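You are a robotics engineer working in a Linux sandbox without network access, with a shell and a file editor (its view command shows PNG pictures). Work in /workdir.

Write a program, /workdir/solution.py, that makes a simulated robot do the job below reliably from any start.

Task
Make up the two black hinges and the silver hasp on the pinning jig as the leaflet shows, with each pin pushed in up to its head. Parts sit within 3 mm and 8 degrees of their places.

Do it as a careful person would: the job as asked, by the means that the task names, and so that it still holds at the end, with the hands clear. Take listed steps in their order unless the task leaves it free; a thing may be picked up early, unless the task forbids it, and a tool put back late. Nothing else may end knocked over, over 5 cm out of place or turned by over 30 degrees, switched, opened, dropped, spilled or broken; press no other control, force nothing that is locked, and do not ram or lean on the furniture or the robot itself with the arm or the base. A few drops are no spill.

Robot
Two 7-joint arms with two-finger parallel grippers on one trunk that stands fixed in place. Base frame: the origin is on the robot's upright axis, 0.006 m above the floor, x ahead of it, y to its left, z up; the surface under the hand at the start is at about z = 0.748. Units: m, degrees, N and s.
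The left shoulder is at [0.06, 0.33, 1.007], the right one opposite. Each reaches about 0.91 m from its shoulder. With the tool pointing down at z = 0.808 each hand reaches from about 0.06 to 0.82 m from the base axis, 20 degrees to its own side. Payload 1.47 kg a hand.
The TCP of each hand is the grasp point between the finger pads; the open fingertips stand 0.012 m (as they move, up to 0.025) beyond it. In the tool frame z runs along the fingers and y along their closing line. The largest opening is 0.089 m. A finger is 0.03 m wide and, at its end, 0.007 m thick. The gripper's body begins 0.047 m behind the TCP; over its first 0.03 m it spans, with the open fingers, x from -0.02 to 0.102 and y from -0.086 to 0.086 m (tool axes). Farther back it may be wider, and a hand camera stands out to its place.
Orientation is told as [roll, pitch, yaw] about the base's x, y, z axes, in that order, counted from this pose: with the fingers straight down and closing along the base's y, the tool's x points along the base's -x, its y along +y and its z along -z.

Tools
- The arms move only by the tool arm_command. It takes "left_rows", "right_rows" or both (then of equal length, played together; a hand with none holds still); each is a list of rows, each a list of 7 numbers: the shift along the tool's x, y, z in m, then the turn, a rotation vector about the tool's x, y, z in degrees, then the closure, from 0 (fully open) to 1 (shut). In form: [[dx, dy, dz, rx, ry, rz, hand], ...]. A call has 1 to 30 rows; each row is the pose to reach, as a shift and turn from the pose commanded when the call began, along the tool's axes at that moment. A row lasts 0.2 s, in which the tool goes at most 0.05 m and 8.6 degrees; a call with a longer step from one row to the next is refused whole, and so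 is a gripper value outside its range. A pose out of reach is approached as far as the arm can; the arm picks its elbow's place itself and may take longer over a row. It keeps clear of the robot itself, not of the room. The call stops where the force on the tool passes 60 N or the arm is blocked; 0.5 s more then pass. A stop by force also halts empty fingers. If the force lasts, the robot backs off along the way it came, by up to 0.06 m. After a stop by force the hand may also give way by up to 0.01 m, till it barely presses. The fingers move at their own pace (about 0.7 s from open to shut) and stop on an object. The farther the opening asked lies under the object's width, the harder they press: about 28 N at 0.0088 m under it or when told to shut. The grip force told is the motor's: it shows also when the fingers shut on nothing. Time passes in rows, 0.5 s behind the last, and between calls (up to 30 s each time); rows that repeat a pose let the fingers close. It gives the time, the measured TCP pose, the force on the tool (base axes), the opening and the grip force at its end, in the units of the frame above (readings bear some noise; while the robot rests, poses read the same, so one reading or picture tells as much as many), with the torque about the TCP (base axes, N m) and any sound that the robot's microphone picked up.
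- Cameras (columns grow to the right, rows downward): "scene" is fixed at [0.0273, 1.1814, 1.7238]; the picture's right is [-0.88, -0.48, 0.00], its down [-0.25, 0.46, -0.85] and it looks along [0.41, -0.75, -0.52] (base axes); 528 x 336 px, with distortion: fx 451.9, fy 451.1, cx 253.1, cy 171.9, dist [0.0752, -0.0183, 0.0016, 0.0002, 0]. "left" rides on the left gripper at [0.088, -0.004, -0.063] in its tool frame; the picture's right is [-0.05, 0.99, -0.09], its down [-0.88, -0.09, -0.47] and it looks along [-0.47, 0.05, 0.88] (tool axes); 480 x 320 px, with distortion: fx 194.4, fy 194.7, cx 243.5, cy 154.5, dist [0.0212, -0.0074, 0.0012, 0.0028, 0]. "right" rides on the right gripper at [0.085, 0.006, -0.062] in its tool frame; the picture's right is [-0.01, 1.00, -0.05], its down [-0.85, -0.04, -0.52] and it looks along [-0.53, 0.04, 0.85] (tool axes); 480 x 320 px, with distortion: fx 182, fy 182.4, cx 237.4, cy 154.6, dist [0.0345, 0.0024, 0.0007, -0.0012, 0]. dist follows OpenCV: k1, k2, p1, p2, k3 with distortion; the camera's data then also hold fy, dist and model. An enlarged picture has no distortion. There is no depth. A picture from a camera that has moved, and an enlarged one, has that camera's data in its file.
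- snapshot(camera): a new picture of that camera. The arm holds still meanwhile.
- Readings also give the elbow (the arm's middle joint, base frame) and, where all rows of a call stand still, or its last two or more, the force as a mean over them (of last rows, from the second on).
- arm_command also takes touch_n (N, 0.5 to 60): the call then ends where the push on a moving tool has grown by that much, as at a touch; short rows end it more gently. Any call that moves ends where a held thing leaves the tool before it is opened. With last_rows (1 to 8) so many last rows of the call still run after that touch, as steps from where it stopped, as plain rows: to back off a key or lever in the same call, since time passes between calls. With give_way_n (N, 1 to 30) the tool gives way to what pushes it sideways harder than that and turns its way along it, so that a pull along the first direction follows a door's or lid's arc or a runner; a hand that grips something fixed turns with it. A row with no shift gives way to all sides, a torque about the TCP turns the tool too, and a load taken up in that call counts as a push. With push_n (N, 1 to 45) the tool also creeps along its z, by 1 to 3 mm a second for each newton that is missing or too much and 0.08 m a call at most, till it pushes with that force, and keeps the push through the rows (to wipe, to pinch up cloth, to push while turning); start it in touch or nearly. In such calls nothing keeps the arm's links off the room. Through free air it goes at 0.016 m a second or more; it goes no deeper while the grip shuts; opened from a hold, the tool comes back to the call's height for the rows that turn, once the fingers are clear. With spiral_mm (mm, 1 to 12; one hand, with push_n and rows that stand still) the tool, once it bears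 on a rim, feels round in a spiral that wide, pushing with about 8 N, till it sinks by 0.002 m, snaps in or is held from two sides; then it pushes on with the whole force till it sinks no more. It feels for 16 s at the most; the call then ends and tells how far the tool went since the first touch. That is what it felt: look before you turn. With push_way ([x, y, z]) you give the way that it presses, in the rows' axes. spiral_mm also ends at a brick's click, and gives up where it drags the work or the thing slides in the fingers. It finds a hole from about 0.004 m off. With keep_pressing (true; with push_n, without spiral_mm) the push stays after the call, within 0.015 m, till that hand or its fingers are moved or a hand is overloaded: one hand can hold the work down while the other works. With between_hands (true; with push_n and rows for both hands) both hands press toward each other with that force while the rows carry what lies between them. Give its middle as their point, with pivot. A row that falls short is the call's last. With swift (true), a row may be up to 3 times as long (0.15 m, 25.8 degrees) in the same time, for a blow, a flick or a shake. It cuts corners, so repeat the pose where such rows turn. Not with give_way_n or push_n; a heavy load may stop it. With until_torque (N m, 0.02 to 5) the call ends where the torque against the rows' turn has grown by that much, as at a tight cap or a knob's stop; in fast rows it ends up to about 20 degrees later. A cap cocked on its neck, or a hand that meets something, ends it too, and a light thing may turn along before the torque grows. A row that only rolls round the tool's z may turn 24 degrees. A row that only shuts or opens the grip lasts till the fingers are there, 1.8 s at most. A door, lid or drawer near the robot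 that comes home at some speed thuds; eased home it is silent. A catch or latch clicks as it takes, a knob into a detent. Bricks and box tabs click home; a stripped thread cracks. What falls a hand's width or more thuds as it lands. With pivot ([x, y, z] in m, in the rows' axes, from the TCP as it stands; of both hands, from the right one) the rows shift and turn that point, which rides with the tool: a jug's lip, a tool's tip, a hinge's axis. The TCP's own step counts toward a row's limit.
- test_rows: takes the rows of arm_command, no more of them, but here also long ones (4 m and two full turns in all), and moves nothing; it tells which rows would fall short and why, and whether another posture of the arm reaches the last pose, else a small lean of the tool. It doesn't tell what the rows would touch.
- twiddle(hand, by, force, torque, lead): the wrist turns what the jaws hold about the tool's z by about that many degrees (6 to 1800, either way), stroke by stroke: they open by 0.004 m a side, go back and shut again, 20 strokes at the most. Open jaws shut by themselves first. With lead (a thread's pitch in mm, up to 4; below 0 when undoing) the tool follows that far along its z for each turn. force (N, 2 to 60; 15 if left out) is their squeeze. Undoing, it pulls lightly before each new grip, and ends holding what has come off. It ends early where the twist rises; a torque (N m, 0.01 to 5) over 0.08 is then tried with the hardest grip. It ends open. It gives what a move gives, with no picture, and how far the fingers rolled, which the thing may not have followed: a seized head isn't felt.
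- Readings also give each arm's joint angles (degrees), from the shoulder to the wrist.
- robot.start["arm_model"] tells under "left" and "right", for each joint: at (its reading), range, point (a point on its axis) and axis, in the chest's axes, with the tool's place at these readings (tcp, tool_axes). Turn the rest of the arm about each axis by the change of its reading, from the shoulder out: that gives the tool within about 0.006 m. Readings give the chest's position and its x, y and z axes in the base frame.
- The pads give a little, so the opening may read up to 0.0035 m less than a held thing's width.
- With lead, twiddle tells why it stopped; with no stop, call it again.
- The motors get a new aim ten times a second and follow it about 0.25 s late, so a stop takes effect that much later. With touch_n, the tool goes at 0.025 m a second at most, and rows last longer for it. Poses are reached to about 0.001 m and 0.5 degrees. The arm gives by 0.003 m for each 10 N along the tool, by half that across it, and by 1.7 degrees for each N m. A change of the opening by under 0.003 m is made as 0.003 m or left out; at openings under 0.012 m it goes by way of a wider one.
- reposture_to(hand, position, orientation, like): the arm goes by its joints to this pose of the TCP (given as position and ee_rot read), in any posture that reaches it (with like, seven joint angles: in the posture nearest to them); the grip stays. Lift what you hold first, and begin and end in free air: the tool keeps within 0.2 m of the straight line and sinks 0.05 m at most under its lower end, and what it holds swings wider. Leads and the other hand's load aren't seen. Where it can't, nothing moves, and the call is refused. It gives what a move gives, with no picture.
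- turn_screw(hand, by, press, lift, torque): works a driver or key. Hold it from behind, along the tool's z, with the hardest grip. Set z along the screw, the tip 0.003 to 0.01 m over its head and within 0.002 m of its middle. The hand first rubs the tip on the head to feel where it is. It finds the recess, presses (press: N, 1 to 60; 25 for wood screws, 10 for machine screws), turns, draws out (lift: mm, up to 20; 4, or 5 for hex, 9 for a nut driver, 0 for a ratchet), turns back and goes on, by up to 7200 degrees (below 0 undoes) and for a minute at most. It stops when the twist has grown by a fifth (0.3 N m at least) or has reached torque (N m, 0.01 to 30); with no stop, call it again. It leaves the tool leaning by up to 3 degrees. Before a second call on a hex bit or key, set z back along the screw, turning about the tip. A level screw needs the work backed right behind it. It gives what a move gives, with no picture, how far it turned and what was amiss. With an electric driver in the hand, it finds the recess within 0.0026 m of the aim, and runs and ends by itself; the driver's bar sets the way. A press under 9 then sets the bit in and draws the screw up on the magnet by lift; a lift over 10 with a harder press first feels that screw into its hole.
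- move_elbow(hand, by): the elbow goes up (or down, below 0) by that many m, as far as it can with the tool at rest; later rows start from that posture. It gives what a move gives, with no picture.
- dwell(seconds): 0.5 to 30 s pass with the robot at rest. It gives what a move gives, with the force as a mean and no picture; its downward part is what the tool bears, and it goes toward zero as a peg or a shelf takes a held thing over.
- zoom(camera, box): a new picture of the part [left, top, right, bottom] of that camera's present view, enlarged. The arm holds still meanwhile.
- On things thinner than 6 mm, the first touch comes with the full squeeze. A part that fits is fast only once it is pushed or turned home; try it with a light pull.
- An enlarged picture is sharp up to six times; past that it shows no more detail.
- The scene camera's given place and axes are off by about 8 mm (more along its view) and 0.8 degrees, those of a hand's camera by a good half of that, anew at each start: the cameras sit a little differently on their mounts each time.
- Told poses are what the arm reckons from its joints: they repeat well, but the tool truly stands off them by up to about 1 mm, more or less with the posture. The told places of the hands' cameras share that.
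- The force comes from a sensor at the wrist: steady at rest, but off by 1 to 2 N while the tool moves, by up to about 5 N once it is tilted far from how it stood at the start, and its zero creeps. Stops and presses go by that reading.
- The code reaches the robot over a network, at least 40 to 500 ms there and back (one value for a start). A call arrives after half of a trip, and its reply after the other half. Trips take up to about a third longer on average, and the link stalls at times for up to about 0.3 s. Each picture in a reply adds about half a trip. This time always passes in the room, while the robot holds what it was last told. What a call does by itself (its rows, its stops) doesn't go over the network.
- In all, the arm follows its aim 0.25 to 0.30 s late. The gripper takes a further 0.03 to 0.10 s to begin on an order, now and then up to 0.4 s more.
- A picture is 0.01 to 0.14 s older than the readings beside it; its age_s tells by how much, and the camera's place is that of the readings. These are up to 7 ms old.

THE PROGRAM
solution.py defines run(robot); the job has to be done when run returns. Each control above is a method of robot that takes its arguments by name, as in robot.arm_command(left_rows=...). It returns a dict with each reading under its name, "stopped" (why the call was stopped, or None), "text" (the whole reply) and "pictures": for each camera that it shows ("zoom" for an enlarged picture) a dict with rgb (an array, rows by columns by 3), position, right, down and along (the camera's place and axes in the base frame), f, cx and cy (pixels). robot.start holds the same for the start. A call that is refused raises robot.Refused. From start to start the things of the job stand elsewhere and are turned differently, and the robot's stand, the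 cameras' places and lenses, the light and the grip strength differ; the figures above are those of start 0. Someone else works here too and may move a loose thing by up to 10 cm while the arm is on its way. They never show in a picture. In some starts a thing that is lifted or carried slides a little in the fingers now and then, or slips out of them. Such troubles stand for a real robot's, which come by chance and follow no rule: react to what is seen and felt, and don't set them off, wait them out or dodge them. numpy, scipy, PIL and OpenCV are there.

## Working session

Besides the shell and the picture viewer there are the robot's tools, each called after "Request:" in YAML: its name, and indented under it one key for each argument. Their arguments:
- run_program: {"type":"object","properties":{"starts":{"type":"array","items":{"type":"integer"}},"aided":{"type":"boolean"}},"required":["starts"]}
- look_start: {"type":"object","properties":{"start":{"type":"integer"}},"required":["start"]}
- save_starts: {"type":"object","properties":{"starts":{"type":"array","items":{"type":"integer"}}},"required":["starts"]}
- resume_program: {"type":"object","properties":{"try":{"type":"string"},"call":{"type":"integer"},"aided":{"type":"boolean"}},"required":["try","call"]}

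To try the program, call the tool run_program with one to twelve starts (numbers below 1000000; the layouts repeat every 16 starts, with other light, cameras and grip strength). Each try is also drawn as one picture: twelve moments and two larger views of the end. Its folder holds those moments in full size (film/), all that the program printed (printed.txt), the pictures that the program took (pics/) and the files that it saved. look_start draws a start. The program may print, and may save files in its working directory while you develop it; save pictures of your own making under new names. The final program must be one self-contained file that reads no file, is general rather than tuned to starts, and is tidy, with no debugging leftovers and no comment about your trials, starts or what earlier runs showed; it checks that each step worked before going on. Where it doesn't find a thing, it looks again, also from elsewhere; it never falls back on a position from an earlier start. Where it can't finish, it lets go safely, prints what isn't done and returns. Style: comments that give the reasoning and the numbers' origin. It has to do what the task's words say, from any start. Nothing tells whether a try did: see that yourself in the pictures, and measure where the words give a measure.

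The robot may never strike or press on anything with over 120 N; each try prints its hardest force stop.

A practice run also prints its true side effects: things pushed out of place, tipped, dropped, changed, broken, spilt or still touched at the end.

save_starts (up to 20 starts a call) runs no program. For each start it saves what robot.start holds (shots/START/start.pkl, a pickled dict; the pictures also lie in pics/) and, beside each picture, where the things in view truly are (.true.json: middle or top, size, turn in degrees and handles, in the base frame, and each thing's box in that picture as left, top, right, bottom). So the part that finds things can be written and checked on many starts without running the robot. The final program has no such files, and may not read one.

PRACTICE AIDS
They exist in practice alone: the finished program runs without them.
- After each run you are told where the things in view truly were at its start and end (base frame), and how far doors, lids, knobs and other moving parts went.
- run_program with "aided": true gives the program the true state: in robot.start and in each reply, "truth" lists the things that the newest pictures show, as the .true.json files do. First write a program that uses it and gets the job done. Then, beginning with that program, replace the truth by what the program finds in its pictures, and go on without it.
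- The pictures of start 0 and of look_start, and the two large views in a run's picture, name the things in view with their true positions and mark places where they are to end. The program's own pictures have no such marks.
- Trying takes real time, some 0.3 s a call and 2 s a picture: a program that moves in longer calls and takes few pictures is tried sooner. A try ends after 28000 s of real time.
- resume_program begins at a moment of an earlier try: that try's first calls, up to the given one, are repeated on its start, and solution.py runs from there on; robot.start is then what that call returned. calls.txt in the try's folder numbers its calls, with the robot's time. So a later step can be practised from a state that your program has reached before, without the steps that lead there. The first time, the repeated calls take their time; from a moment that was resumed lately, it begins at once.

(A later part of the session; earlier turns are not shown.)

```bash
cd /workdir && cat src/p5_arm.py src/p7_run.py src/dbg.py src/dev_run.py src/x_drop.py
```

```text
# ---------------------------------------------------------------------------------------------
# The arms.
# ---------------------------------------------------------------------------------------------

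# From the arm's model: where the wrist lies, counted from the TCP, and the two long links.
WRIST_BACK, WRIST_ASIDE, UPPER_ARM, FOREARM = 247.0, 76.0, 298.0, 351.0
ROW_MM, ROW_DEGREES, MOST_ROWS = 40.0, 8.0, 30   # a little under the limits of arm_command
TOUCH = 2.5                                      # N; the reading is off by up to 2 N in motion


class Trouble(Exception):
    """A step didn't work; it may be tried again."""


class Missed(Trouble):
    """The fingers couldn't take a part in this way; another way may do."""


def hand_pose(heading, lean, place=(0.0, 0.0, 0.0)):
    """The tool with its camera towards the heading and its fingers leaning that way."""
    return shift(place) @ turn(heading * Z) @ turn(180 * X) @ turn(lean * Y)


def lean_and_heading(pose):
    lean = swing(-Z, pose[:3, 2])
    return lean, bearing((turn(-lean) @ pose)[:3, 0])


def angles_of(pose):
    """Roll, pitch and yaw as the robot tells them."""
    return Rotation.from_matrix((pose @ turn(180 * Y))[:3, :3]).as_euler("xyz", degrees=True)


class Arm:
    def __init__(self, robot, name):
        self.robot, self.name, self.side = robot, name, 1 if name == "left" else -1
        start = robot.start
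        self.shoulder = 1000 * np.add(start["chest position"], start["arm_model"][name]["point"][0])
        self.read(start)
        self.aim, self.asked = self.pose, self.opening   # what the arm and fingers were last told
        self.load, self.width = None, 0.0                # the body held, in the tool's frame
        self.lens = start["pictures"][name]
        camera = shift(1000 * np.asarray(self.lens["position"]))
        axes = np.column_stack([self.lens[key] for key in ("right", "down", "along")])
        camera[:3, :3] = Rotation.from_matrix(axes).as_matrix()
        self.mount = inverse(self.pose) @ camera

    def read(self, reply):
        def reading(what):
            return np.asarray(reply[f"{self.name}_{what}"], float)

        rotvec = Rotation.from_euler("xyz", reading("ee_rot"), degrees=True).as_rotvec(degrees=True)
        self.pose = shift(1000 * reading("position")) @ turn(rotvec) @ turn(180 * Y)
        self.force, self.joints = reading("force"), reading("joint angles")
        self.opening, self.elbow = 1000 * float(reading("width")), 1000 * reading("elbow")
        self.stopped = reply["stopped"]

    @property
    def place(self):
        return self.pose[:3, 3]

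    @property
    def holds(self):
        return self.opening > 0.35 * self.width   # a pin's shank is 0.42 of its head

    @property
    def twisted(self):
        """Whether the elbow has wandered far off the top, or the wrist has flipped over."""
        return abs(self.joints[2]) > 60 or abs(self.joints[4]) > 90

    def check_grip(self):
        """The opening shrinks by 7 percent when a knuckle rolls, and by more as it slips out."""
        if self.opening < 0.955 * self.width:
            raise Trouble(f"the {self.load.shape.name} isn't held squarely")

    def wrist_for(self, pose):
        """The way from the shoulder to the wrist, and the last joint's degrees off its middle."""
        axis = pose[:3, 2]
        out = pose[:3, 3] - WRIST_BACK * axis - self.shoulder
        aside = unit(out - (out @ axis) * axis)
        return out - WRIST_ASIDE * aside, norm(swing(aside, pose[:3, 0]))

    def elbow_for(self, pose):
        """Where the elbow is if it stays on top. It goes behind the shoulder as the arm folds."""
        wrist = self.wrist_for(pose)[0]
        way, stretch = unit(wrist), norm(wrist)
        along = (UPPER_ARM ** 2 + stretch ** 2 - FOREARM ** 2) / (2 * stretch)
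        above = np.sqrt(max(UPPER_ARM ** 2 - along ** 2, 0.0))
        return self.shoulder + along * way + above * unit(Z - way[2] * way)

    def slack(self, pose):
        """How easily the pose is reached: the least of the arm's spare length, its distance from
        being folded up, and twice the last joint's spare degrees. Below 0 it isn't."""
        wrist, roll = self.wrist_for(pose)
        return min(UPPER_ARM + FOREARM - 8 - norm(wrist), norm(wrist) - 170, 2 * (165 - roll))

    def play(self, poses, opening=None, **options):
        """Goes through the poses, one to a row. Tells why it was stopped, if it was."""
        if opening is not None:
            self.asked = opening
        closure = float(np.clip(1 - self.asked / FULL_OPENING, 0, 1))
        for first in range(0, len(poses), MOST_ROWS):
            steps = [inverse(self.aim) @ pose for pose in poses[first:first + MOST_ROWS]]
            rows = [[*(step[:3, 3] / 1000).tolist(), *turn_between(np.eye(4), step).tolist(),
                     closure] for step in steps]
            self.read(self.robot.arm_command(**{f"{self.name}_rows": rows}, **options))
            self.aim = poses[first + len(steps) - 1]
            give = 4.0 + 0.8 * norm(self.force)   # more than the arm bends under this force
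            if self.stopped or norm(self.place - self.aim[:3, 3]) > give:
                self.aim = self.pose
            if self.stopped:
                break
        return self.stopped

    def path(self, goals, pace=ROW_MM):
        """Straight ways through the goals. The heading goes round on the side that the last
        joint allows: the camera never points back at the shoulder."""
        poses, start = [], self.aim
        lean, heading = lean_and_heading(start)
        free = bearing(self.place - self.shoulder) + self.side * self.joints[6]
        heading = free + wrap(heading - free)
        for goal in goals:
            new_lean, new_heading = lean_and_heading(goal)
            swivel = wrap(new_heading - heading)
            if abs(swivel) > 20:
                outward = bearing(goal[:3, 3] - self.shoulder)
                swivel = outward + wrap(new_heading - outward) - heading
            way = goal[:3, 3] - start[:3, 3]
            degrees = abs(swivel) + norm(new_lean - lean)
            count = max(1, int(np.ceil(max(norm(way) / pace, degrees / ROW_DEGREES))))
            for part in np.arange(1, count + 1) / count:
                poses.append(shift(start[:3, 3] + part * way)
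                             @ turn(lean + part * (new_lean - lean))
                             @ hand_pose(heading + part * swivel, 0.0))
            start, lean, heading = goal, new_lean, heading + swivel
        return poses

    def go(self, *goals, opening=None, pace=ROW_MM):
        """Moves through free air."""
        stopped = self.play(self.path(goals, pace) + [goals[-1]], opening)
        if stopped:
            raise Trouble(f"the {self.name} arm was stopped: {stopped}")
        if norm(self.place - goals[-1][:3, 3]) > 8 or norm(turn_between(self.pose, goals[-1])) > 4:
            raise Trouble(f"the {self.name} arm fell short")

    def set_opening(self, opening):
        self.play([self.aim] * 2, opening)

    def settle(self, goal):
        """Goes to a pose as exactly as the arm can, which is to about half a millimetre. After a
        stop, the pose that the rows count from isn't known that well: a larger miss lies there."""
        for _ in range(4):
            self.go(goal, pace=10.0)
            miss, twist = self.place - goal[:3, 3], turn_between(goal, self.pose)
            if norm(miss) < 0.65 and norm(twist) < 0.35:
                break
            self.aim = shift(0.6 * miss) @ turn(0.6 * twist, goal[:3, 3]) @ goal

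    def rest_at(self, goal):
        """Goes down to the goal, or till it bears on something there. The arm moves in steps of a
        millimetre, so it aims lower until it is told that it is there."""
        rest = self.force[2]
        for lower in np.arange(0.0, 1.3, 0.3):
            self.play([shift(-lower * Z) @ goal] * 3)
            if self.place[2] < goal[2, 3] + 0.2 or self.force[2] > rest + 1.0:
                break

    def feel(self, way, force=TOUCH, pace=1.0):
        """Moves by the way, a pace to a row, until something pushes back. Tells if it did."""
        count = max(2, int(np.ceil(norm(way) / pace)))
        poses = [shift(way * (i + 1) / count) @ self.aim for i in range(count)]
        return bool(self.play(poses, touch_n=float(force)))

    def pushing(self, start, way, offset=(0.0, 0.0, 0.0)):
        """Pushes from the start along a level way, and yields distance and force step by step.

        The outstretched arm bends downwards by about 0.3 mm for each N of such a push, so each
        step also aims back at the line. Once in touch, the line moves over by the offset, and it
        gives a little to what pushes it sideways. A step of 1 mm adds about 1.5 N; with a part
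        in the fingers they are kept small, since a jerk would break the grip.
        """
        rest, step, moved, given = self.force, 2.0, np.zeros(3), np.zeros(3)
        gone, push = (self.place - start[:3, 3]) @ way, 0.0
        for _ in range(90):
            on_line = shift(gone * way + moved + given) @ start
            change = (shift(step * way + 0.8 * (on_line[:3, 3] - self.place))
                      @ turn(0.5 * turn_between(self.pose, on_line), self.aim[:3, 3]))
            if self.play([change @ self.aim] * 2):
                return
            gone, before = (self.place - start[:3, 3]) @ way, push
            push = (rest - self.force) @ way
            log('   push %.1f %.1f N' % (gone, push), self.place - start[:3, 3] - gone * way, self.force - rest + push * way, self.opening)
            yield gone, push
            if push > 1.5:
                moved += np.clip(offset - moved, -2.5, 2.5)
                given = np.clip(given + 0.1 * (self.force - rest + push * way), -1.5, 1.5)
                step = 0.8 if self.load else 2.5 if abs(push - before) < 1.0 else 1.5

    def relax(self):
        self.play([self.pose] * 2)

    def back_off(self, way, pace=8.0):
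        self.go(shift(way) @ self.aim, pace=pace)

    def reposture(self, pose, wrist_too=True):
        """Goes to a pose in free air with the elbow on top: the first joint points the arm at
        the wrist, and the third is untwisted."""
        outward = bearing(pose[:3, 3] - WRIST_BACK * pose[:3, 2] - self.shoulder)
        like = [-self.side * outward, self.joints[1], 0.0, *self.joints[3:]]
        if wrist_too:
            roll = self.side * wrap(lean_and_heading(pose)[1] - outward)
            like[1:] = [0.0, 0.0, 115.0, 0.0, 50.0, roll]
        self.read(self.robot.reposture_to(hand=self.name, position=(pose[:3, 3] / 1000).tolist(),
                                          orientation=angles_of(pose).tolist(),
                                          like=[float(angle) for angle in like]))
        self.aim = self.pose

    def viewpoint(self, point, heading, lean, distance):
        """The pose from which the camera has the point a little above its picture's middle,
        where the fingers don't hide it."""
        pose = hand_pose(heading, lean)
        return shift(point - apply(pose @ self.mount, distance * unit(np.array([0, -0.2, 1])))) @ pose

    def photograph(self, points):
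        """An enlarged picture that just holds the points."""
        seen = apply(inverse(self.pose @ self.mount), points)
        pixels = self.lens["f"] * seen[:, :2] / np.maximum(seen[:, 2:], 10.0)
        whole = np.array(self.lens["rgb"].shape[1::-1], float)
        pixels = np.clip(pixels + [self.lens["cx"], self.lens["cy"]], 0, whole)
        half = whole / 2 * np.clip((np.ptp(pixels, axis=0) / whole).max(), 1 / 6, 1)
        middle = np.clip((pixels.min(0) + pixels.max(0)) / 2, half, whole - half)
        box = [int(round(v)) for v in (*(middle - half), *(middle + half))]
        data = self.robot.zoom(camera=self.name, box=box)["pictures"]["zoom"]
        return Picture(data, self.pose, self.mount, self.opening)


def around(points, margin):
    """The points, moved out by the margin to all four sides."""
    sides = margin * np.array([X, -X, Y, -Y])
    return (np.reshape(points, (-1, 1, 3)) + sides).reshape(-1, 3)


def run(robot):
    job = Job(robot)
    why = job.work()
    job.withdraw()
    if why:
        undone = [goal.shape for goal in job.to_do] or [shape for shape, _ in STEPS]
        print(f"Not finished, because {why}.",
              f"Still to be put in place: {', '.join(shape.name for shape in undone)}.")
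    else:
        print("Both hinges and the hasp are made up, with each pin in up to its head.")
# ---- development hooks (not part of the final program) ----
import pickle, sys, time, traceback
np.set_printoptions(suppress=True, linewidth=200, precision=2)
_LOG = open('log.txt', 'w'); _SHOTS = []; _STATE = dict(calls=0, truth=None, data=None, t=0)
def log(*a):
    if len(a) == 1 and not a[0]: return
    print(f"[{_STATE['calls']} {_STATE['t']:.0f}s]", *a, file=_LOG); _LOG.flush()
class _Spy:
    def __init__(s, robot): s._r = robot; s.start = robot.start; s.Refused = robot.Refused
    def __getattr__(s, name):
        f = getattr(s._r, name)
        def call(**kw):
            r = f(**kw); _STATE['calls'] += 1; _STATE['t'] = r.get('t', _STATE['t']); _STATE['reply'] = r
            if name in ('zoom', 'snapshot'): _STATE['truth'] = r.get('truth'); _STATE['data'] = list(r['pictures'].values())[0]
            elif 'chest axes' in r['text']:
                extra = [l for l in r['text'].split('chest axes')[1].split('\n')[1:] if l and 'changed by as much' not in l and 'so far' not in l]
                if extra: log('   TEXT', ' | '.join(extra)[:300])
            _watch(r)
            return r
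        return call
_photo = Arm.photograph
def _photograph(self, points, tag=None):
    pic = _photo(self, points); pic.index = len(_SHOTS)
    _SHOTS.append(dict(_STATE['data'], tag=tag or sys._getframe(1).f_code.co_name, hand=self.name, tool=self.pose, mount=self.mount, opening=self.opening, q=self.joints, truth=_STATE['truth'], call=_STATE['calls'], fits=[]))
    return pic
Arm.photograph = _photograph
def dump(): pickle.dump(_SHOTS, open('shots.pkl', 'wb'))
_NAMES = {OUTER: 'outer hinge leaf', INNER: 'inner hinge leaf', HASP: 'outer hasp leaf', STRAP: 'slotted hasp strap', STAPLE: 'trunk staple', PIN: 'long hinge pin'}
def _b(b):
    s = '%s %s yaw %.1f tilt %.1f sup %.2f' % (b.shape.name, b.middle.round(1), bearing(b.pose[:3, 0]), norm(swing(Z, b.pose[:3, 2])), b.support)
    T = [t for t in _STATE['truth'] or [] if t['name'] == _NAMES.get(b.shape)]
    if T:
        t = min(T, key=lambda t: norm(1000 * np.array(t['centre']) - b.middle))
        if norm(1000 * np.array(t['centre']) - b.middle) < 30: s += ' | err %s yaw %s tilt %s' % ((b.middle - 1000 * np.array(t['centre'])).round(1), t.get('yaw'), t.get('tilt'))
    return s
_fit = fit
def fit(body, pictures, others=(), **kw):
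    b = _fit(body, pictures, others, **kw)
    for p in pictures:
        if hasattr(p, 'index') and _SHOTS[p.index]['tag'] != 'survey':
            _SHOTS[p.index]['fits'].append((b.shape.name + (str(len(b.shape.pieces)) if b.shape.name == 'jig' else ''), b.pose, b.size, b.support, [(o.shape.name, o.pose, o.size) for o in others], p.camera))
    return b

def _watch(r):
    job = _STATE.get('job')
    if not job or job.jig is None or 'left_elbow' not in r: return
    for arm in job.arms:
        u = job.outward(arm, 1000 * np.array(r[arm.name + '_elbow'])) - max(job.span[arm], job.outward(arm, arm.shoulder))
        if u > max(15, _STATE.get(arm.name, 0) + 3): _STATE[arm.name] = u; log('   ELBOW', arm.name, '%.0f' % u, r[arm.name + '_joint angles'])
        if arm.load and r.get('truth'):
            a = Arm.__new__(Arm); a.name = arm.name; a.read(r); b = arm.load.moved(a.pose)
            T = [t for t in r['truth'] if t['name'] == _NAMES[b.shape]]
            if not T: continue
            t = min(T, key=lambda t: norm(1000 * np.array(t['centre']) - b.middle)); p = apply(inverse(a.pose), 1000 * np.array(t['centre']))
            last = _STATE.get('inhand'); _STATE['inhand'] = p
            if last is not None and norm(p - last) > 2.2: log('   SLID', b.shape.name, (a.pose[:3, :3] @ (p - last)) @ b.pose[:3, :3], 'tilt', t['tilt'], 'dyaw %.0f' % wrap(t['yaw'] - bearing(b.pose[:3, 0])), 'h %.0f' % (b.middle[2] - job.table), 'open', round(a.opening, 1))
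    if not any(arm.load for arm in job.arms): _STATE['inhand'] = None


import io, base64, zlib
_SH = {s.name: s for s in [*_NAMES, JIG]}; _SAVED = {}
def _save(job):
    class P(pickle.Pickler):
        def persistent_id(s, o):
            if isinstance(o, Shape): return o.name
            if isinstance(o, _Spy): return 'robot'
            if isinstance(o, type) and o.__name__ in ('Job', 'Arm', 'Body'): return 'class ' + o.__name__
            if isinstance(o, np.ndarray) and o.size > 100000: return 'rgb'
    f = io.BytesIO(); P(f).dump(job); _SAVED[_STATE['calls']] = base64.b64encode(zlib.compress(f.getvalue())).decode()
    pickle.dump(_SAVED, open('states.pkl', 'wb'))
def _restore(robot, text):
    class U(pickle.Unpickler):
        def persistent_load(s, i): return robot if i == 'robot' else np.zeros((320, 480, 3)) if i == 'rgb' else globals()[i[6:]] if i.startswith('class ') else _SH[i]
    return U(io.BytesIO(zlib.decompress(base64.b64decode(text)))).load()


def run(robot):
    robot = _Spy(robot)
    try:
        if '_RESUME' in globals():
            job = _STATE['job'] = _restore(robot, _RESUME); _STATE['calls'] = _CALLS
        else:
            job = _STATE['job'] = Job(robot)
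        if '_experiment' in globals(): _experiment(job)
        else:
            log('RESULT', job.work())
            job.withdraw()
        log('DONE')
    except Exception:
        log(traceback.format_exc())
    dump()

# stress test: parts are let fall at random places along their way
_DROP = np.random.default_rng(int(time.time())); _DROPS = dict(n=0)
_glide = Job.glide
def _dropping(self, arm, goal, opening=None):
    key = len(self.done)
    if arm.load and _DROPS.get(key, 0) < _PER_STEP:
        _DROPS[key] = _DROPS.get(key, 0) + 1
        poses = arm.path([goal], 25.0); k = int(_DROP.uniform(0, 1) ** 1.3 * len(poses))
        if k: _glide(self, arm, poses[k - 1], opening)
        arm.play(poses[k:k + 1] + [poses[min(k + 1, len(poses) - 1)]] * 2, arm.opening + 12); arm.set_opening(0.0)
        log('DROPPED', arm.load.shape.name, arm.place, 'h %.0f' % (arm.load.moved(arm.pose).middle[2] - self.table))
        raise Trouble('dropped on purpose')
    _glide(self, arm, goal, opening)
Job.glide = _dropping
_PER_STEP = 1
```

```bash
cd /workdir && sed -n 1,430p src/p6_job.py
```

```text
# ---------------------------------------------------------------------------------------------
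# The job.
# ---------------------------------------------------------------------------------------------

# The leaflet's steps, each with the place of the part's origin on the jig.
STEPS = [(STAPLE, (PITCH + SLOT_X, 0.0, -POCKET_DEPTH))]
for _x, _leaves in ((-PITCH, (OUTER, INNER)), (0.0, (OUTER, INNER)), (PITCH, (HASP, STRAP))):
    STEPS += [(leaf, (_x, 0.0, 0.0)) for leaf in _leaves] + [(PIN, (_x, -LEAF_HALF, KNUCKLE))]

# The jig lies too far out for an upright hand, so the fingers lean the way the pins go in and
# close along the jig. Given are the width held and where the pads' lowest corners go. A leaf is
# pinched by a knuckle. That is squeezed out unless the pads reach 2 mm below its axis, and there
# is little more room, so one fingertip is set right down on the plate: lightly on an outer leaf,
# which would tip on its rest. The staple is held by its loop, and a pin by its head, with pad
# to spare behind and below it for when the push makes it slide.
GRIPS = {OUTER: (2 * KNUCKLE, (0.0, -20.0, 2.1)), HASP: (2 * KNUCKLE, (0.0, -20.0, 2.1)),
         INNER: (2 * KNUCKLE, (0.0, -1.5, 1.6)), STRAP: (2 * KNUCKLE, (0.0, -1.5, 1.6)),
         STAPLE: (2 * LOOP_HALF, (0.0, -2.0, 6.5)), PIN: (2 * HEAD_RADIUS, (0.0, -13.5, -4.8))}
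LEANS = (25.0, 30.0, 35.0, 40.0)   # with less, the camera nears the leaflet behind the jig
CLEARANCE = 3.0                    # between each open finger and the part; less than a rest's post
MOST_TROUBLES = 8                  # in a row, before the job is given up
# The front of the gripper's body, from the robot's description, less the opened fingers' links.
PALM = Block([-20.0, 102.0], [-55.0, 55.0], [-47.0]).hull
# A pin on the table lies on the rim of its head and on its shank's end.
PIN_LYING = turn(-np.degrees((HEAD_RADIUS - SHANK_RADIUS) / SHANK_LENGTH) * X)


def grip_on(body, lean, reverse=False):
    """The tool's pose in the frame of the body that it holds."""
    width, corner = GRIPS[body.shape]
    lowest = np.array([-PAD_HALF, 0.0, fingertip_reach(width * body.size)])
    grip = hand_pose(90.0, lean, body.size * np.array(corner)) @ shift(-lowest)
    centre = -0.45 * HEAD_LENGTH * body.size * Y * (body.shape is PIN)
    return turn(180 * Z, centre) @ grip if reverse else grip


def pinches(shape):
    """Other ways to hold a part, the surer ones first: (axis closed along, width, place)."""
    extent, plate = np.ptp(shape.hull, axis=0), shape.pieces[0].hull
    if shape is PIN:
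        return [(0, 2 * HEAD_RADIUS, -3.0 * Y), (0, 2 * SHANK_RADIUS, 43.0 * Y),
                (1, extent[1], shape.middle), (0, 2 * HEAD_RADIUS, -9.0 * Y)]
    middle = (plate.min(0) + plate.max(0)) / 2
    across = [(1, extent[1], middle + side * 9.0 * X) for side in (-1, 1)]
    along = [(0, extent[0], [shape.middle[0], side * 11.0, middle[2]]) for side in (-1, 1)]
    return across + along * (shape is not STRAP)   # that is longer than the hand opens


def pinch_on(body, axis, width, place, side, lean):
    """The tool's pose with the place 3 mm inside the pads' lowest corners, and how far these go
    below it: down to the part's lowest point, but 7 mm are enough."""
    closing, point, way = side * body.pose[:3, axis], body.at(place), np.sign(lean)
    depth = np.clip(point[2] - body.corners[:, 2].min(), 1.5, 7.0)
    return (shift(point) @ turn(swing(closing * [1, 1, 0], closing))
            @ turn((bearing(closing) + 90) * Z) @ hand_pose(0.0, lean, (-3.0 * way, 0.0, -depth))
            @ shift([way * PAD_HALF, 0.0, -fingertip_reach(width * body.size)])), depth


def lies_well(body):
    """Whether the usual grip will do. A plate that rises from its knuckle leaves no room for it."""
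    rise = np.sign(body.shape.middle[0]) * body.pose[2, 0]
    return body.tilt < 55 and (body.shape in (PIN, STAPLE) or rise < 0.15)


def find_slid(body, pictures):
    """A held part that has slid: between flat pads it can shift, swing about their closing line
    and, if it is a leaf, droop about its knuckle."""
    across, closing, along = pictures[0].tool[:3, :3].T
    pivot = body.at(np.add(GRIPS[body.shape][1], [0.0, 3.0, 3.5]))
    droops = (0.0,) if body.shape in (PIN, STAPLE) else (0.0, 11.0)
    shifts = combined([np.eye(4)], np.outer(spread(7.0, 0.8), across),
                      np.outer(spread(7.0, 1.2), along))
    found, fingers = [], [pictures[0].fingers]
    for droop, swung in itertools.product(droops, spread(32.0, 8.0)):
        change = (turn(swung * closing, pivot)
                  @ turn(droop * np.sign(body.shape.middle[0]) * body.pose[:3, 1], pivot))
        found.append(fit(best_of(body.moved(change), pictures[0], shifts, 1.5), pictures, fingers,
                         tilt=6.0, reach=10.0))
    return fit(max(found, key=lambda body: body.support), pictures, fingers, tilt=6.0)


def among(body, others):
    return any(norm(body.middle - other.middle) < 12 for other in others)


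def ways_round(body):
    """The staple is the same both ways round."""
    halves = (0, 180) if body.shape is STAPLE else (0,)
    return [Body(body.shape, body.pose @ turn(half * Z), body.size, body.support)
            for half in halves]


class Job:
    def __init__(self, robot):
        self.robot, self.arms = robot, [Arm(robot, "left"), Arm(robot, "right")]
        self.high = np.mean([arm.place[2] for arm in self.arms])
        self.jig, self.goals, self.done = None, [], []   # goals: the parts in their places
        self.loose, self.spots = [], []                  # parts seen lying; bare table
        self.lost = []                                   # parts as they were when last known
        self.span = dict.fromkeys(self.arms, 0.0)        # how far the work reaches to each side
        self.troubles, self.dice = 0, np.random.default_rng(0)

    @property
    def size(self):
        return self.jig.size

    @property
    def table(self):
        return self.jig.pose[2, 3] - JIG_HEIGHT * self.size

    @property
    def ahead(self):
        """The way the pins go in, which is also the way the table's sides run."""
        return self.jig.pose[:3, 1]

    def other(self, arm):
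        return self.arms[arm is self.arms[0]]

    @property
    def to_do(self):
        return [goal for goal in self.goals if goal not in self.done]

    def leaves_of(self, goal):
        """The two leaves of the joint that the goal belongs to."""
        return [leaf for leaf in self.goals if leaf.shape not in (PIN, STAPLE)
                and abs(leaf.local(goal.pose[:3, 3])[0]) < 1]

    # --- Getting about ---

    def outward(self, arm, points):
        return arm.side * np.asarray(points) @ np.cross(Z, self.ahead)

    def ease(self, arm, pose, rise=80.0):
        """How well the arm can work at this pose and up to rise above it; below 0 it can't.

        A wall may stand beside the work, so wrist and elbow stay within the span of the parts
        and the shoulders; the elbow may drift out by three quarters of the wrist's lean. Hand
        and wrist also stay 160 mm, two of their widths, short of where the other hand rests,
        and the palm stays above the rests.
        """
        place = pose[:3, 3]
        hand, wrist, elbow, shoulder = self.outward(
            arm, [place, place - WRIST_BACK * pose[:3, 2], arm.elbow_for(pose), arm.shoulder])
        elbow = max(elbow, shoulder + 0.3 * (hand - shoulder) + 0.75 * (wrist - hand))
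        room = min(max(self.span[arm], shoulder) + 25 - max(wrist, elbow),
                   min(hand, wrist) - self.outward(arm, self.other(arm).shoulder) - 160)
        slack = min(arm.slack(shift(height * Z) @ pose) for height in (0.0, rise))
        least = min(slack, room, apply(pose, PALM)[:, 2].min() - self.table - 27.0)
        if least < 0:
            return least
        lean = lean_and_heading(pose)[0]
        awkward = abs(lean @ unit((place - arm.shoulder) * [1, 1, 0])) + abs(norm(lean) - 27.0)
        # After repeated trouble the ranking is shaken, so that other grips and views get a turn.
        luck = self.dice.uniform(0.4, 1.0) if self.troubles > 1 else 1.0
        return luck * min(slack, 40.0) / (1 + awkward / 20)

    def glide(self, arm, goal, opening=None):
        """A long move in free air. The arm picks its elbow's place itself and lets it wander, so
        the way is gone in stretches, and the elbow is put back on top if it leaves the span."""
        pace = 25.0 if arm.load else ROW_MM
        limit = max(self.span[arm], self.outward(arm, arm.shoulder))
        for _ in range(12):
            room = limit - self.outward(arm, arm.elbow)
            if room < -8 and abs(arm.joints[2]) > 10:
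                log('   TUCK', arm.name, arm.joints, room)
                arm.reposture(arm.aim, wrist_too=False)
                log('     ->', arm.joints, limit - self.outward(arm, arm.elbow))
            poses, rows = arm.path([goal], pace), int(max(3, (room + 25) / 6))   # 6 mm to a row
            if len(poses) <= rows:
                break
            arm.go(poses[rows - 1], opening=opening, pace=pace)
        arm.go(goal, opening=opening, pace=pace)

    def travel(self, arm, goal, opening=None):
        """Goes up, across and down, high enough to carry a part over the staple on the jig."""
        self.park(self.other(arm))
        if norm((goal - arm.aim)[:2, 3]) > 15 or norm(turn_between(arm.aim, goal)) > 15:
            cruise = self.table + (JIG_HEIGHT + LOOP_TOP) * self.size + 45
            if arm.twisted and not arm.load:
                self.park(arm)
            if arm.aim[2, 3] < cruise:
                arm.back_off((cruise - arm.aim[2, 3]) * Z, 25.0)
            self.glide(arm, shift(max(cruise - goal[2, 3], 0) * Z) @ goal, opening)
        if norm(goal - arm.aim) > 0.01 or opening not in (None, arm.asked):
            arm.go(goal, opening=opening, pace=15.0)
        log('   at', arm.name, arm.place, arm.joints, arm.elbow)

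    def park(self, arm):
        """Takes the hand out of the other's way, to a pose with the elbow on top."""
        place = (arm.shoulder + 520 * self.ahead) * [1, 1, 0] + (self.table + 250) * Z
        if norm(arm.place - place) > 20:
            rise = place[2] - 70 - arm.place[2]
            if rise > 0:   # an arm that is stretched out or folded up can't rise straight
                homeward = unit((place - arm.place) * [1, 1, 0]) * (arm.slack(arm.pose) < 60)
                arm.play(arm.path([shift(rise * (Z + 0.6 * homeward)) @ arm.aim]))
            arm.reposture(hand_pose(bearing(self.ahead), 20.0, place))

    # --- Looking ---

    def calibrate(self, arm):
        for x, y in ((560, 230), (500, 200), (620, 170)):
            arm.go(hand_pose(0.0, 20.0, (x, y * arm.side, self.high - 60)))
            pictures = []
            for opening in (FULL_OPENING, 55.0, 20.0):
                arm.set_opening(opening)
                tip, half = fingertip_reach(opening), opening / 2 + 16
                box = Block([-24, 26], [-half, half], [tip - 28, tip + 10])
                pictures.append(arm.photograph(apply(arm.pose, box.hull)))
            mount = true_mount(pictures, arm.mount)
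            if mount is not None:
                arm.mount = mount
                return
        raise Trouble(f"the {arm.name} camera doesn't show its fingers")

    def survey(self, aside=(0.0, 0.0)):
        """Overlapping pictures of the table. Each is the part of the camera's view that lies
        beyond the fingers; the outer ones look farther out than the hand goes."""
        pictures = []
        for arm in self.arms:
            for x, y, inner, top in ((665, 100, 80, 75), (650, 275, 45, 75),
                                     (500, 100, 80, 62), (500, 295, 45, 62)):
                place = (x + aside[0], (y + aside[1]) * arm.side, self.high)
                arm.go(hand_pose(0.0, 20.0, place), opening=14.0)
                box = np.array([[inner, -top, 100], [inner - 160, 105 - top, 100]])
                pictures.append(arm.photograph(apply(arm.pose @ arm.mount, box * [arm.side, 1, 1])))
        return pictures

    def see_jig(self, picture, others=(), reach=3.0, tilt=0.4):
        """The jig with all that has been put on it, as this picture has it."""
        pieces = [Shifted(piece, self.jig.local(part.pose[:3, 3]), part.shape.colour == "black")
                  for part in self.done for piece in part.shape.pieces
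                  if piece is not PIN.pieces[1]]   # the shank is inside the knuckles
        jig = Body(Shape("jig", "wood", JIG.pieces + pieces), self.jig.pose, self.size)
        jig = search_level(jig, picture, reach, 0.0, others=others)
        jig = fit(jig, [picture], others, height=2.0, tilt=tilt, yaw=0.3, reach=7.0)
        log('   jig', self.jig.local(jig.pose[:3, 3]), turn_between(self.jig.pose, jig.pose), 'sup %.2f' % jig.support)
        if jig.support < 0.35:
            raise Trouble("the picture doesn't show the jig as it should be")
        return jig

    def register(self, picture, others=(), reach=3.0):
        """Moves the picture's camera so that it sees the jig in its known place. What is measured
        in it afterwards is measured against the jig, free of the arm's and the camera's errors."""
        change = self.jig.pose @ inverse(self.see_jig(picture, others, reach).pose)
        picture.locate(change @ picture.tool, inverse(picture.tool) @ picture.camera)
        return picture

    def measure_jig(self):
        """Both hands touch the jig's top and look at it from there. The touch tells how far the
        camera is from the top, and so the picture tells the kit's size."""
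        seen = []
        for arm in self.arms:
            lowest = np.array([-PAD_HALF, 0.0, fingertip_reach(14.0)])
            spots = [self.jig.pose @ hand_pose(90.0, lean, self.size * np.array([x, -17.0, 0.0]))
                     @ shift(-lowest) for x in (-PITCH, 0.0, PITCH) for lean in LEANS]
            spot = max(spots, key=lambda pose: self.ease(arm, pose))
            if self.ease(arm, spot) < 0:
                continue
            self.travel(arm, shift(14 * Z) @ spot, opening=14.0)
            if not arm.feel(-26 * Z):
                raise Trouble("the jig's top isn't where the pictures put it")
            top = min(apply(arm.pose, lowest + side * 14 * Y)[2] for side in (-1, 1))
            arm.back_off(10 * Z)
            picture = arm.photograph(around(apply(spot, lowest) + 22 * self.ahead, 48))
            jig = self.see_jig(picture, reach=6.0, tilt=0.0)
            scale = (picture.eye[2] - top) / (picture.eye[2] - jig.pose[2, 3])
            seen.append(Body(JIG, shift((scale - 1) * (jig.pose[:3, 3] - picture.eye)) @ jig.pose,
                             scale * jig.size))
            log('size', seen[-1].size, seen[-1].pose[:3, 3], bearing(jig.pose[:3, 0]))
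        if not seen:
            raise Trouble("the jig is out of reach")
        heading = bearing(sum(jig.pose[:3, 0] for jig in seen))
        self.jig = Body(JIG, shift(np.mean([jig.pose[:3, 3] for jig in seen], axis=0))
                        @ turn(heading * Z), np.mean([jig.size for jig in seen]))

    def note(self, found):
        """Takes the sightings in place of older ones of the same things."""
        found = [body for body in found if not among(body, self.done)]
        self.loose = found + [body for body in self.loose
                              if not any(body.overlaps(other) for other in found)]
        self.loose.sort(key=lambda body: -body.support)
        for b in found: log('  part', _b(b))
        sure = np.vstack([body.corners for body in [self.jig, *self.loose]
                          if body is self.jig or body.support > 0.75])
        for arm in self.arms:
            self.span[arm] = max(self.span[arm], self.outward(arm, sure).max())

    def prepare(self):
        """Finds the jig and the parts. After trouble it looks from other places."""
        for arm in self.arms:
            if arm.place[2] < self.high - 120:
                arm.back_off(60 * Z - 30 * X, ROW_MM)
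            arm.reposture(hand_pose(0.0, 20.0, (600.0, 230.0 * arm.side, self.high)))
        for arm in self.arms:
            self.calibrate(arm)
        pictures = self.survey(bool(self.troubles) * self.dice.uniform(-35.0, 15.0, 2))
        self.jig = find_jig(pictures, table_height(pictures))
        if self.jig is None:
            raise Trouble("the pictures don't show the jig")
        log('jig', self.jig.pose[:3, 3], self.jig.size, self.jig.support)
        self.measure_jig()
        self.note(find_parts(pictures, self.size, self.table))
        self.spots = [spot for spot in bare_spots(pictures, self.table, 65.0)
                      if not any(body.covers(spot, 85.0) for body in self.loose
                                 if body.shape is not STAPLE)]
        self.goals = [Body(shape, self.jig.pose @ shift(self.size * np.array(place)), self.size)
                      for shape, place in STEPS]

    def view(self, point, distance, arms=None):
        """(ease, arm, pose) for looking down on the point."""
        views = [(arm, arm.viewpoint(point, bearing(point - arm.shoulder), lean, distance))
                 for arm in arms or self.arms for lean in (15.0, 22.0, 30.0, 40.0)]
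        return max(((self.ease(*view, rise=0.0), *view) for view in views), key=lambda v: v[0])

    def look_around(self, point, shape):
        """The nearest part of this shape that isn't known yet; None if there is none. The two
        pictures reach farther than the 10 cm by which someone may have moved it."""
        for distance in (260.0, 210.0, 170.0):
            ease, arm, pose = self.view(point, distance)
            if ease > 0:
                break
        else:
            return None
        beside = max((pose @ shift(aside * Y) for aside in (-70.0, 70.0)),
                     key=lambda other: self.ease(arm, other, rise=0.0))
        pictures = []
        for view in (pose, beside):
            self.travel(arm, view, opening=14.0)
            pictures.append(arm.photograph(around(point, 125.0)))
        for postures in ([np.eye(4)], fallen_postures(shape)):
            found = find_loose(pictures, shape, self.size, self.table, postures)
            log('  found', *[_b(b) for b in found])
            new = [body for body in found if not among(body, self.loose + self.done)
                   and (body.support > 0.8 or len(postures) > 1)]
            self.note(new)
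            new = [body for body in new if body.shape is shape]
            if new:
                return min(new, key=lambda body: norm(body.middle - point) - 300 * body.support)
        return None

    def forget(self, body):
        """Strikes the part from those known to lie about; it will be sought from there."""
        self.loose = [other for other in self.loose if norm(other.middle - body.middle) > 1]
        self.lost = [other for other in self.lost if norm(other.middle - body.middle) > 1] + [body]

    def locate(self, goal):
        """A part for the goal, freshly seen. One that has gone astray is sought first. Then comes
        one that lies in a pin's way, or else the handiest. Last, the whole table is searched."""
        shape = goal.shape
        needed = sum(other.shape is shape for other in self.to_do)
        near = goal.middle
        for _ in range(6):
            noted = [body for body in self.loose if body.shape is shape][:needed]
            astray = [body for body in self.lost if body.shape is shape]
            if not astray and not noted:
                break
            body = astray[-1] if astray else max(noted, key=lambda body: (
                any(self.in_way(body, pin) for pin in self.to_do), self.best_grip(body, goal)[0]))
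            self.forget(body)
            found, near = self.look_around(body.middle, shape), body.middle
            self.lost = [other for other in self.lost if other is not body]
            if found:
                return found
        points = level_grid(self.table + 15, 160.0, (380.0, 780.0), (-560.0, 561.0)).reshape(-1, 3)
        for point in sorted(points, key=lambda point: norm(point - near)):
            found = self.look_around(point, shape)
            if found:
                return found
        raise Trouble(f"no {shape.name} is to be seen")

    def look_at(self, arm, body, reach, yaw):
        picture = arm.photograph(around(body.corners, reach + 6))
        body = fit(search_level(body, picture, reach, yaw, reach / 2), [picture])
        body = unrolled(refit(body, [picture]))
        log('  look', _b(body))
        if body.support < 0.6:
            raise Trouble(f"the {body.shape.name} isn't where it was")
        return body

    # --- Planning ---

    def in_way(self, body, goal):
        """Whether the body stands in the lane that the fingers take to push this pin in."""
        x, y, z = (self.size * goal.local(body.corners)).T
        back = (PIN_LENGTH + HEAD_LENGTH) * self.size + 20
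        high = (z > -11.0) & (-back < y) & (y < 0)
        return bool(goal.shape is PIN and high.any()
                    and x[high].min() < PAD_HALF + 3 and x[high].max() > -PAD_HALF - 3)

    def free_spots(self):
        spots = [spot for spot in self.spots
                 if not any(body.covers(spot, 65.0) for body in self.loose)]
        return spots[::1 + len(spots) // 20]

    def best_grip(self, body, goal):
        """(ease, arm, the body as it is taken, grip) for carrying it straight to its place."""
        options = [(arm, turned, grip_on(body, lean))
                   for arm in self.arms for lean in LEANS for turned in ways_round(body)]
        return max(((min(self.ease(arm, b.pose @ grip) for b in (turned, goal)), arm, turned, grip)
                    for arm, turned, grip in options), key=lambda option: option[0])

    def best_spot(self, arm, grip, goal):
        """(ease, the part lying there) for putting it down where a hand can take it on from."""
        shape, best = goal.shape, (-np.inf, None)
        lying = shift(self.size * HEAD_RADIUS * Z) @ PIN_LYING if shape is PIN else np.eye(4)
        lying = shift(-self.size * shape.middle * [1, 1, 0]) @ lying
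        bodies = [Body(shape, shift(spot) @ turn(yaw * Z) @ lying, self.size, 1.0)
                  for spot in self.free_spots() for yaw in range(0, 360, 15)]
        for ease, body in sorted(((self.ease(arm, body.pose @ grip), body) for body in bodies),
                                 key=lambda option: -option[0]):
            if ease > max(best[0], 0.0) or best[1] is None:
                best = max(best, (min(ease, self.best_grip(body, goal)[0]), body),
                           key=lambda option: option[0])
        return best

    def ways_down(self, arm, body, pose, lean):
        """(merit, pose) for laying down the part taken at this pose. It is turned upright about
        the closing line as far as the hand can lean, and tips the rest of the way by itself."""
        lean += np.clip(swing(body.pose[:3, 2], Z) @ pose[:3, 1], -15.0 - lean, 66.0 - lean)
        fingers = finger_shape(50.0).hull
        for spot, aside in itertools.product(self.free_spots(), (-75, 0, 75)):
            end = hand_pose(bearing(spot - arm.shoulder) + aside, lean)
            left = body.moved(end @ inverse(pose))
            floor = min(left.corners[:, 2].min(), apply(end, fingers)[:, 2].min())
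            end = shift(spot - [*left.middle[:2], floor]) @ end
            ease = self.ease(arm, end)
            if ease > 0:   # one that won't tip upright yet is left crosswise, open from both sides
                yield ease + abs(aside) * (left.tilt > 85) / 5 - 2 * max(left.tilt, 35.0), end

    # --- Handling ---
```

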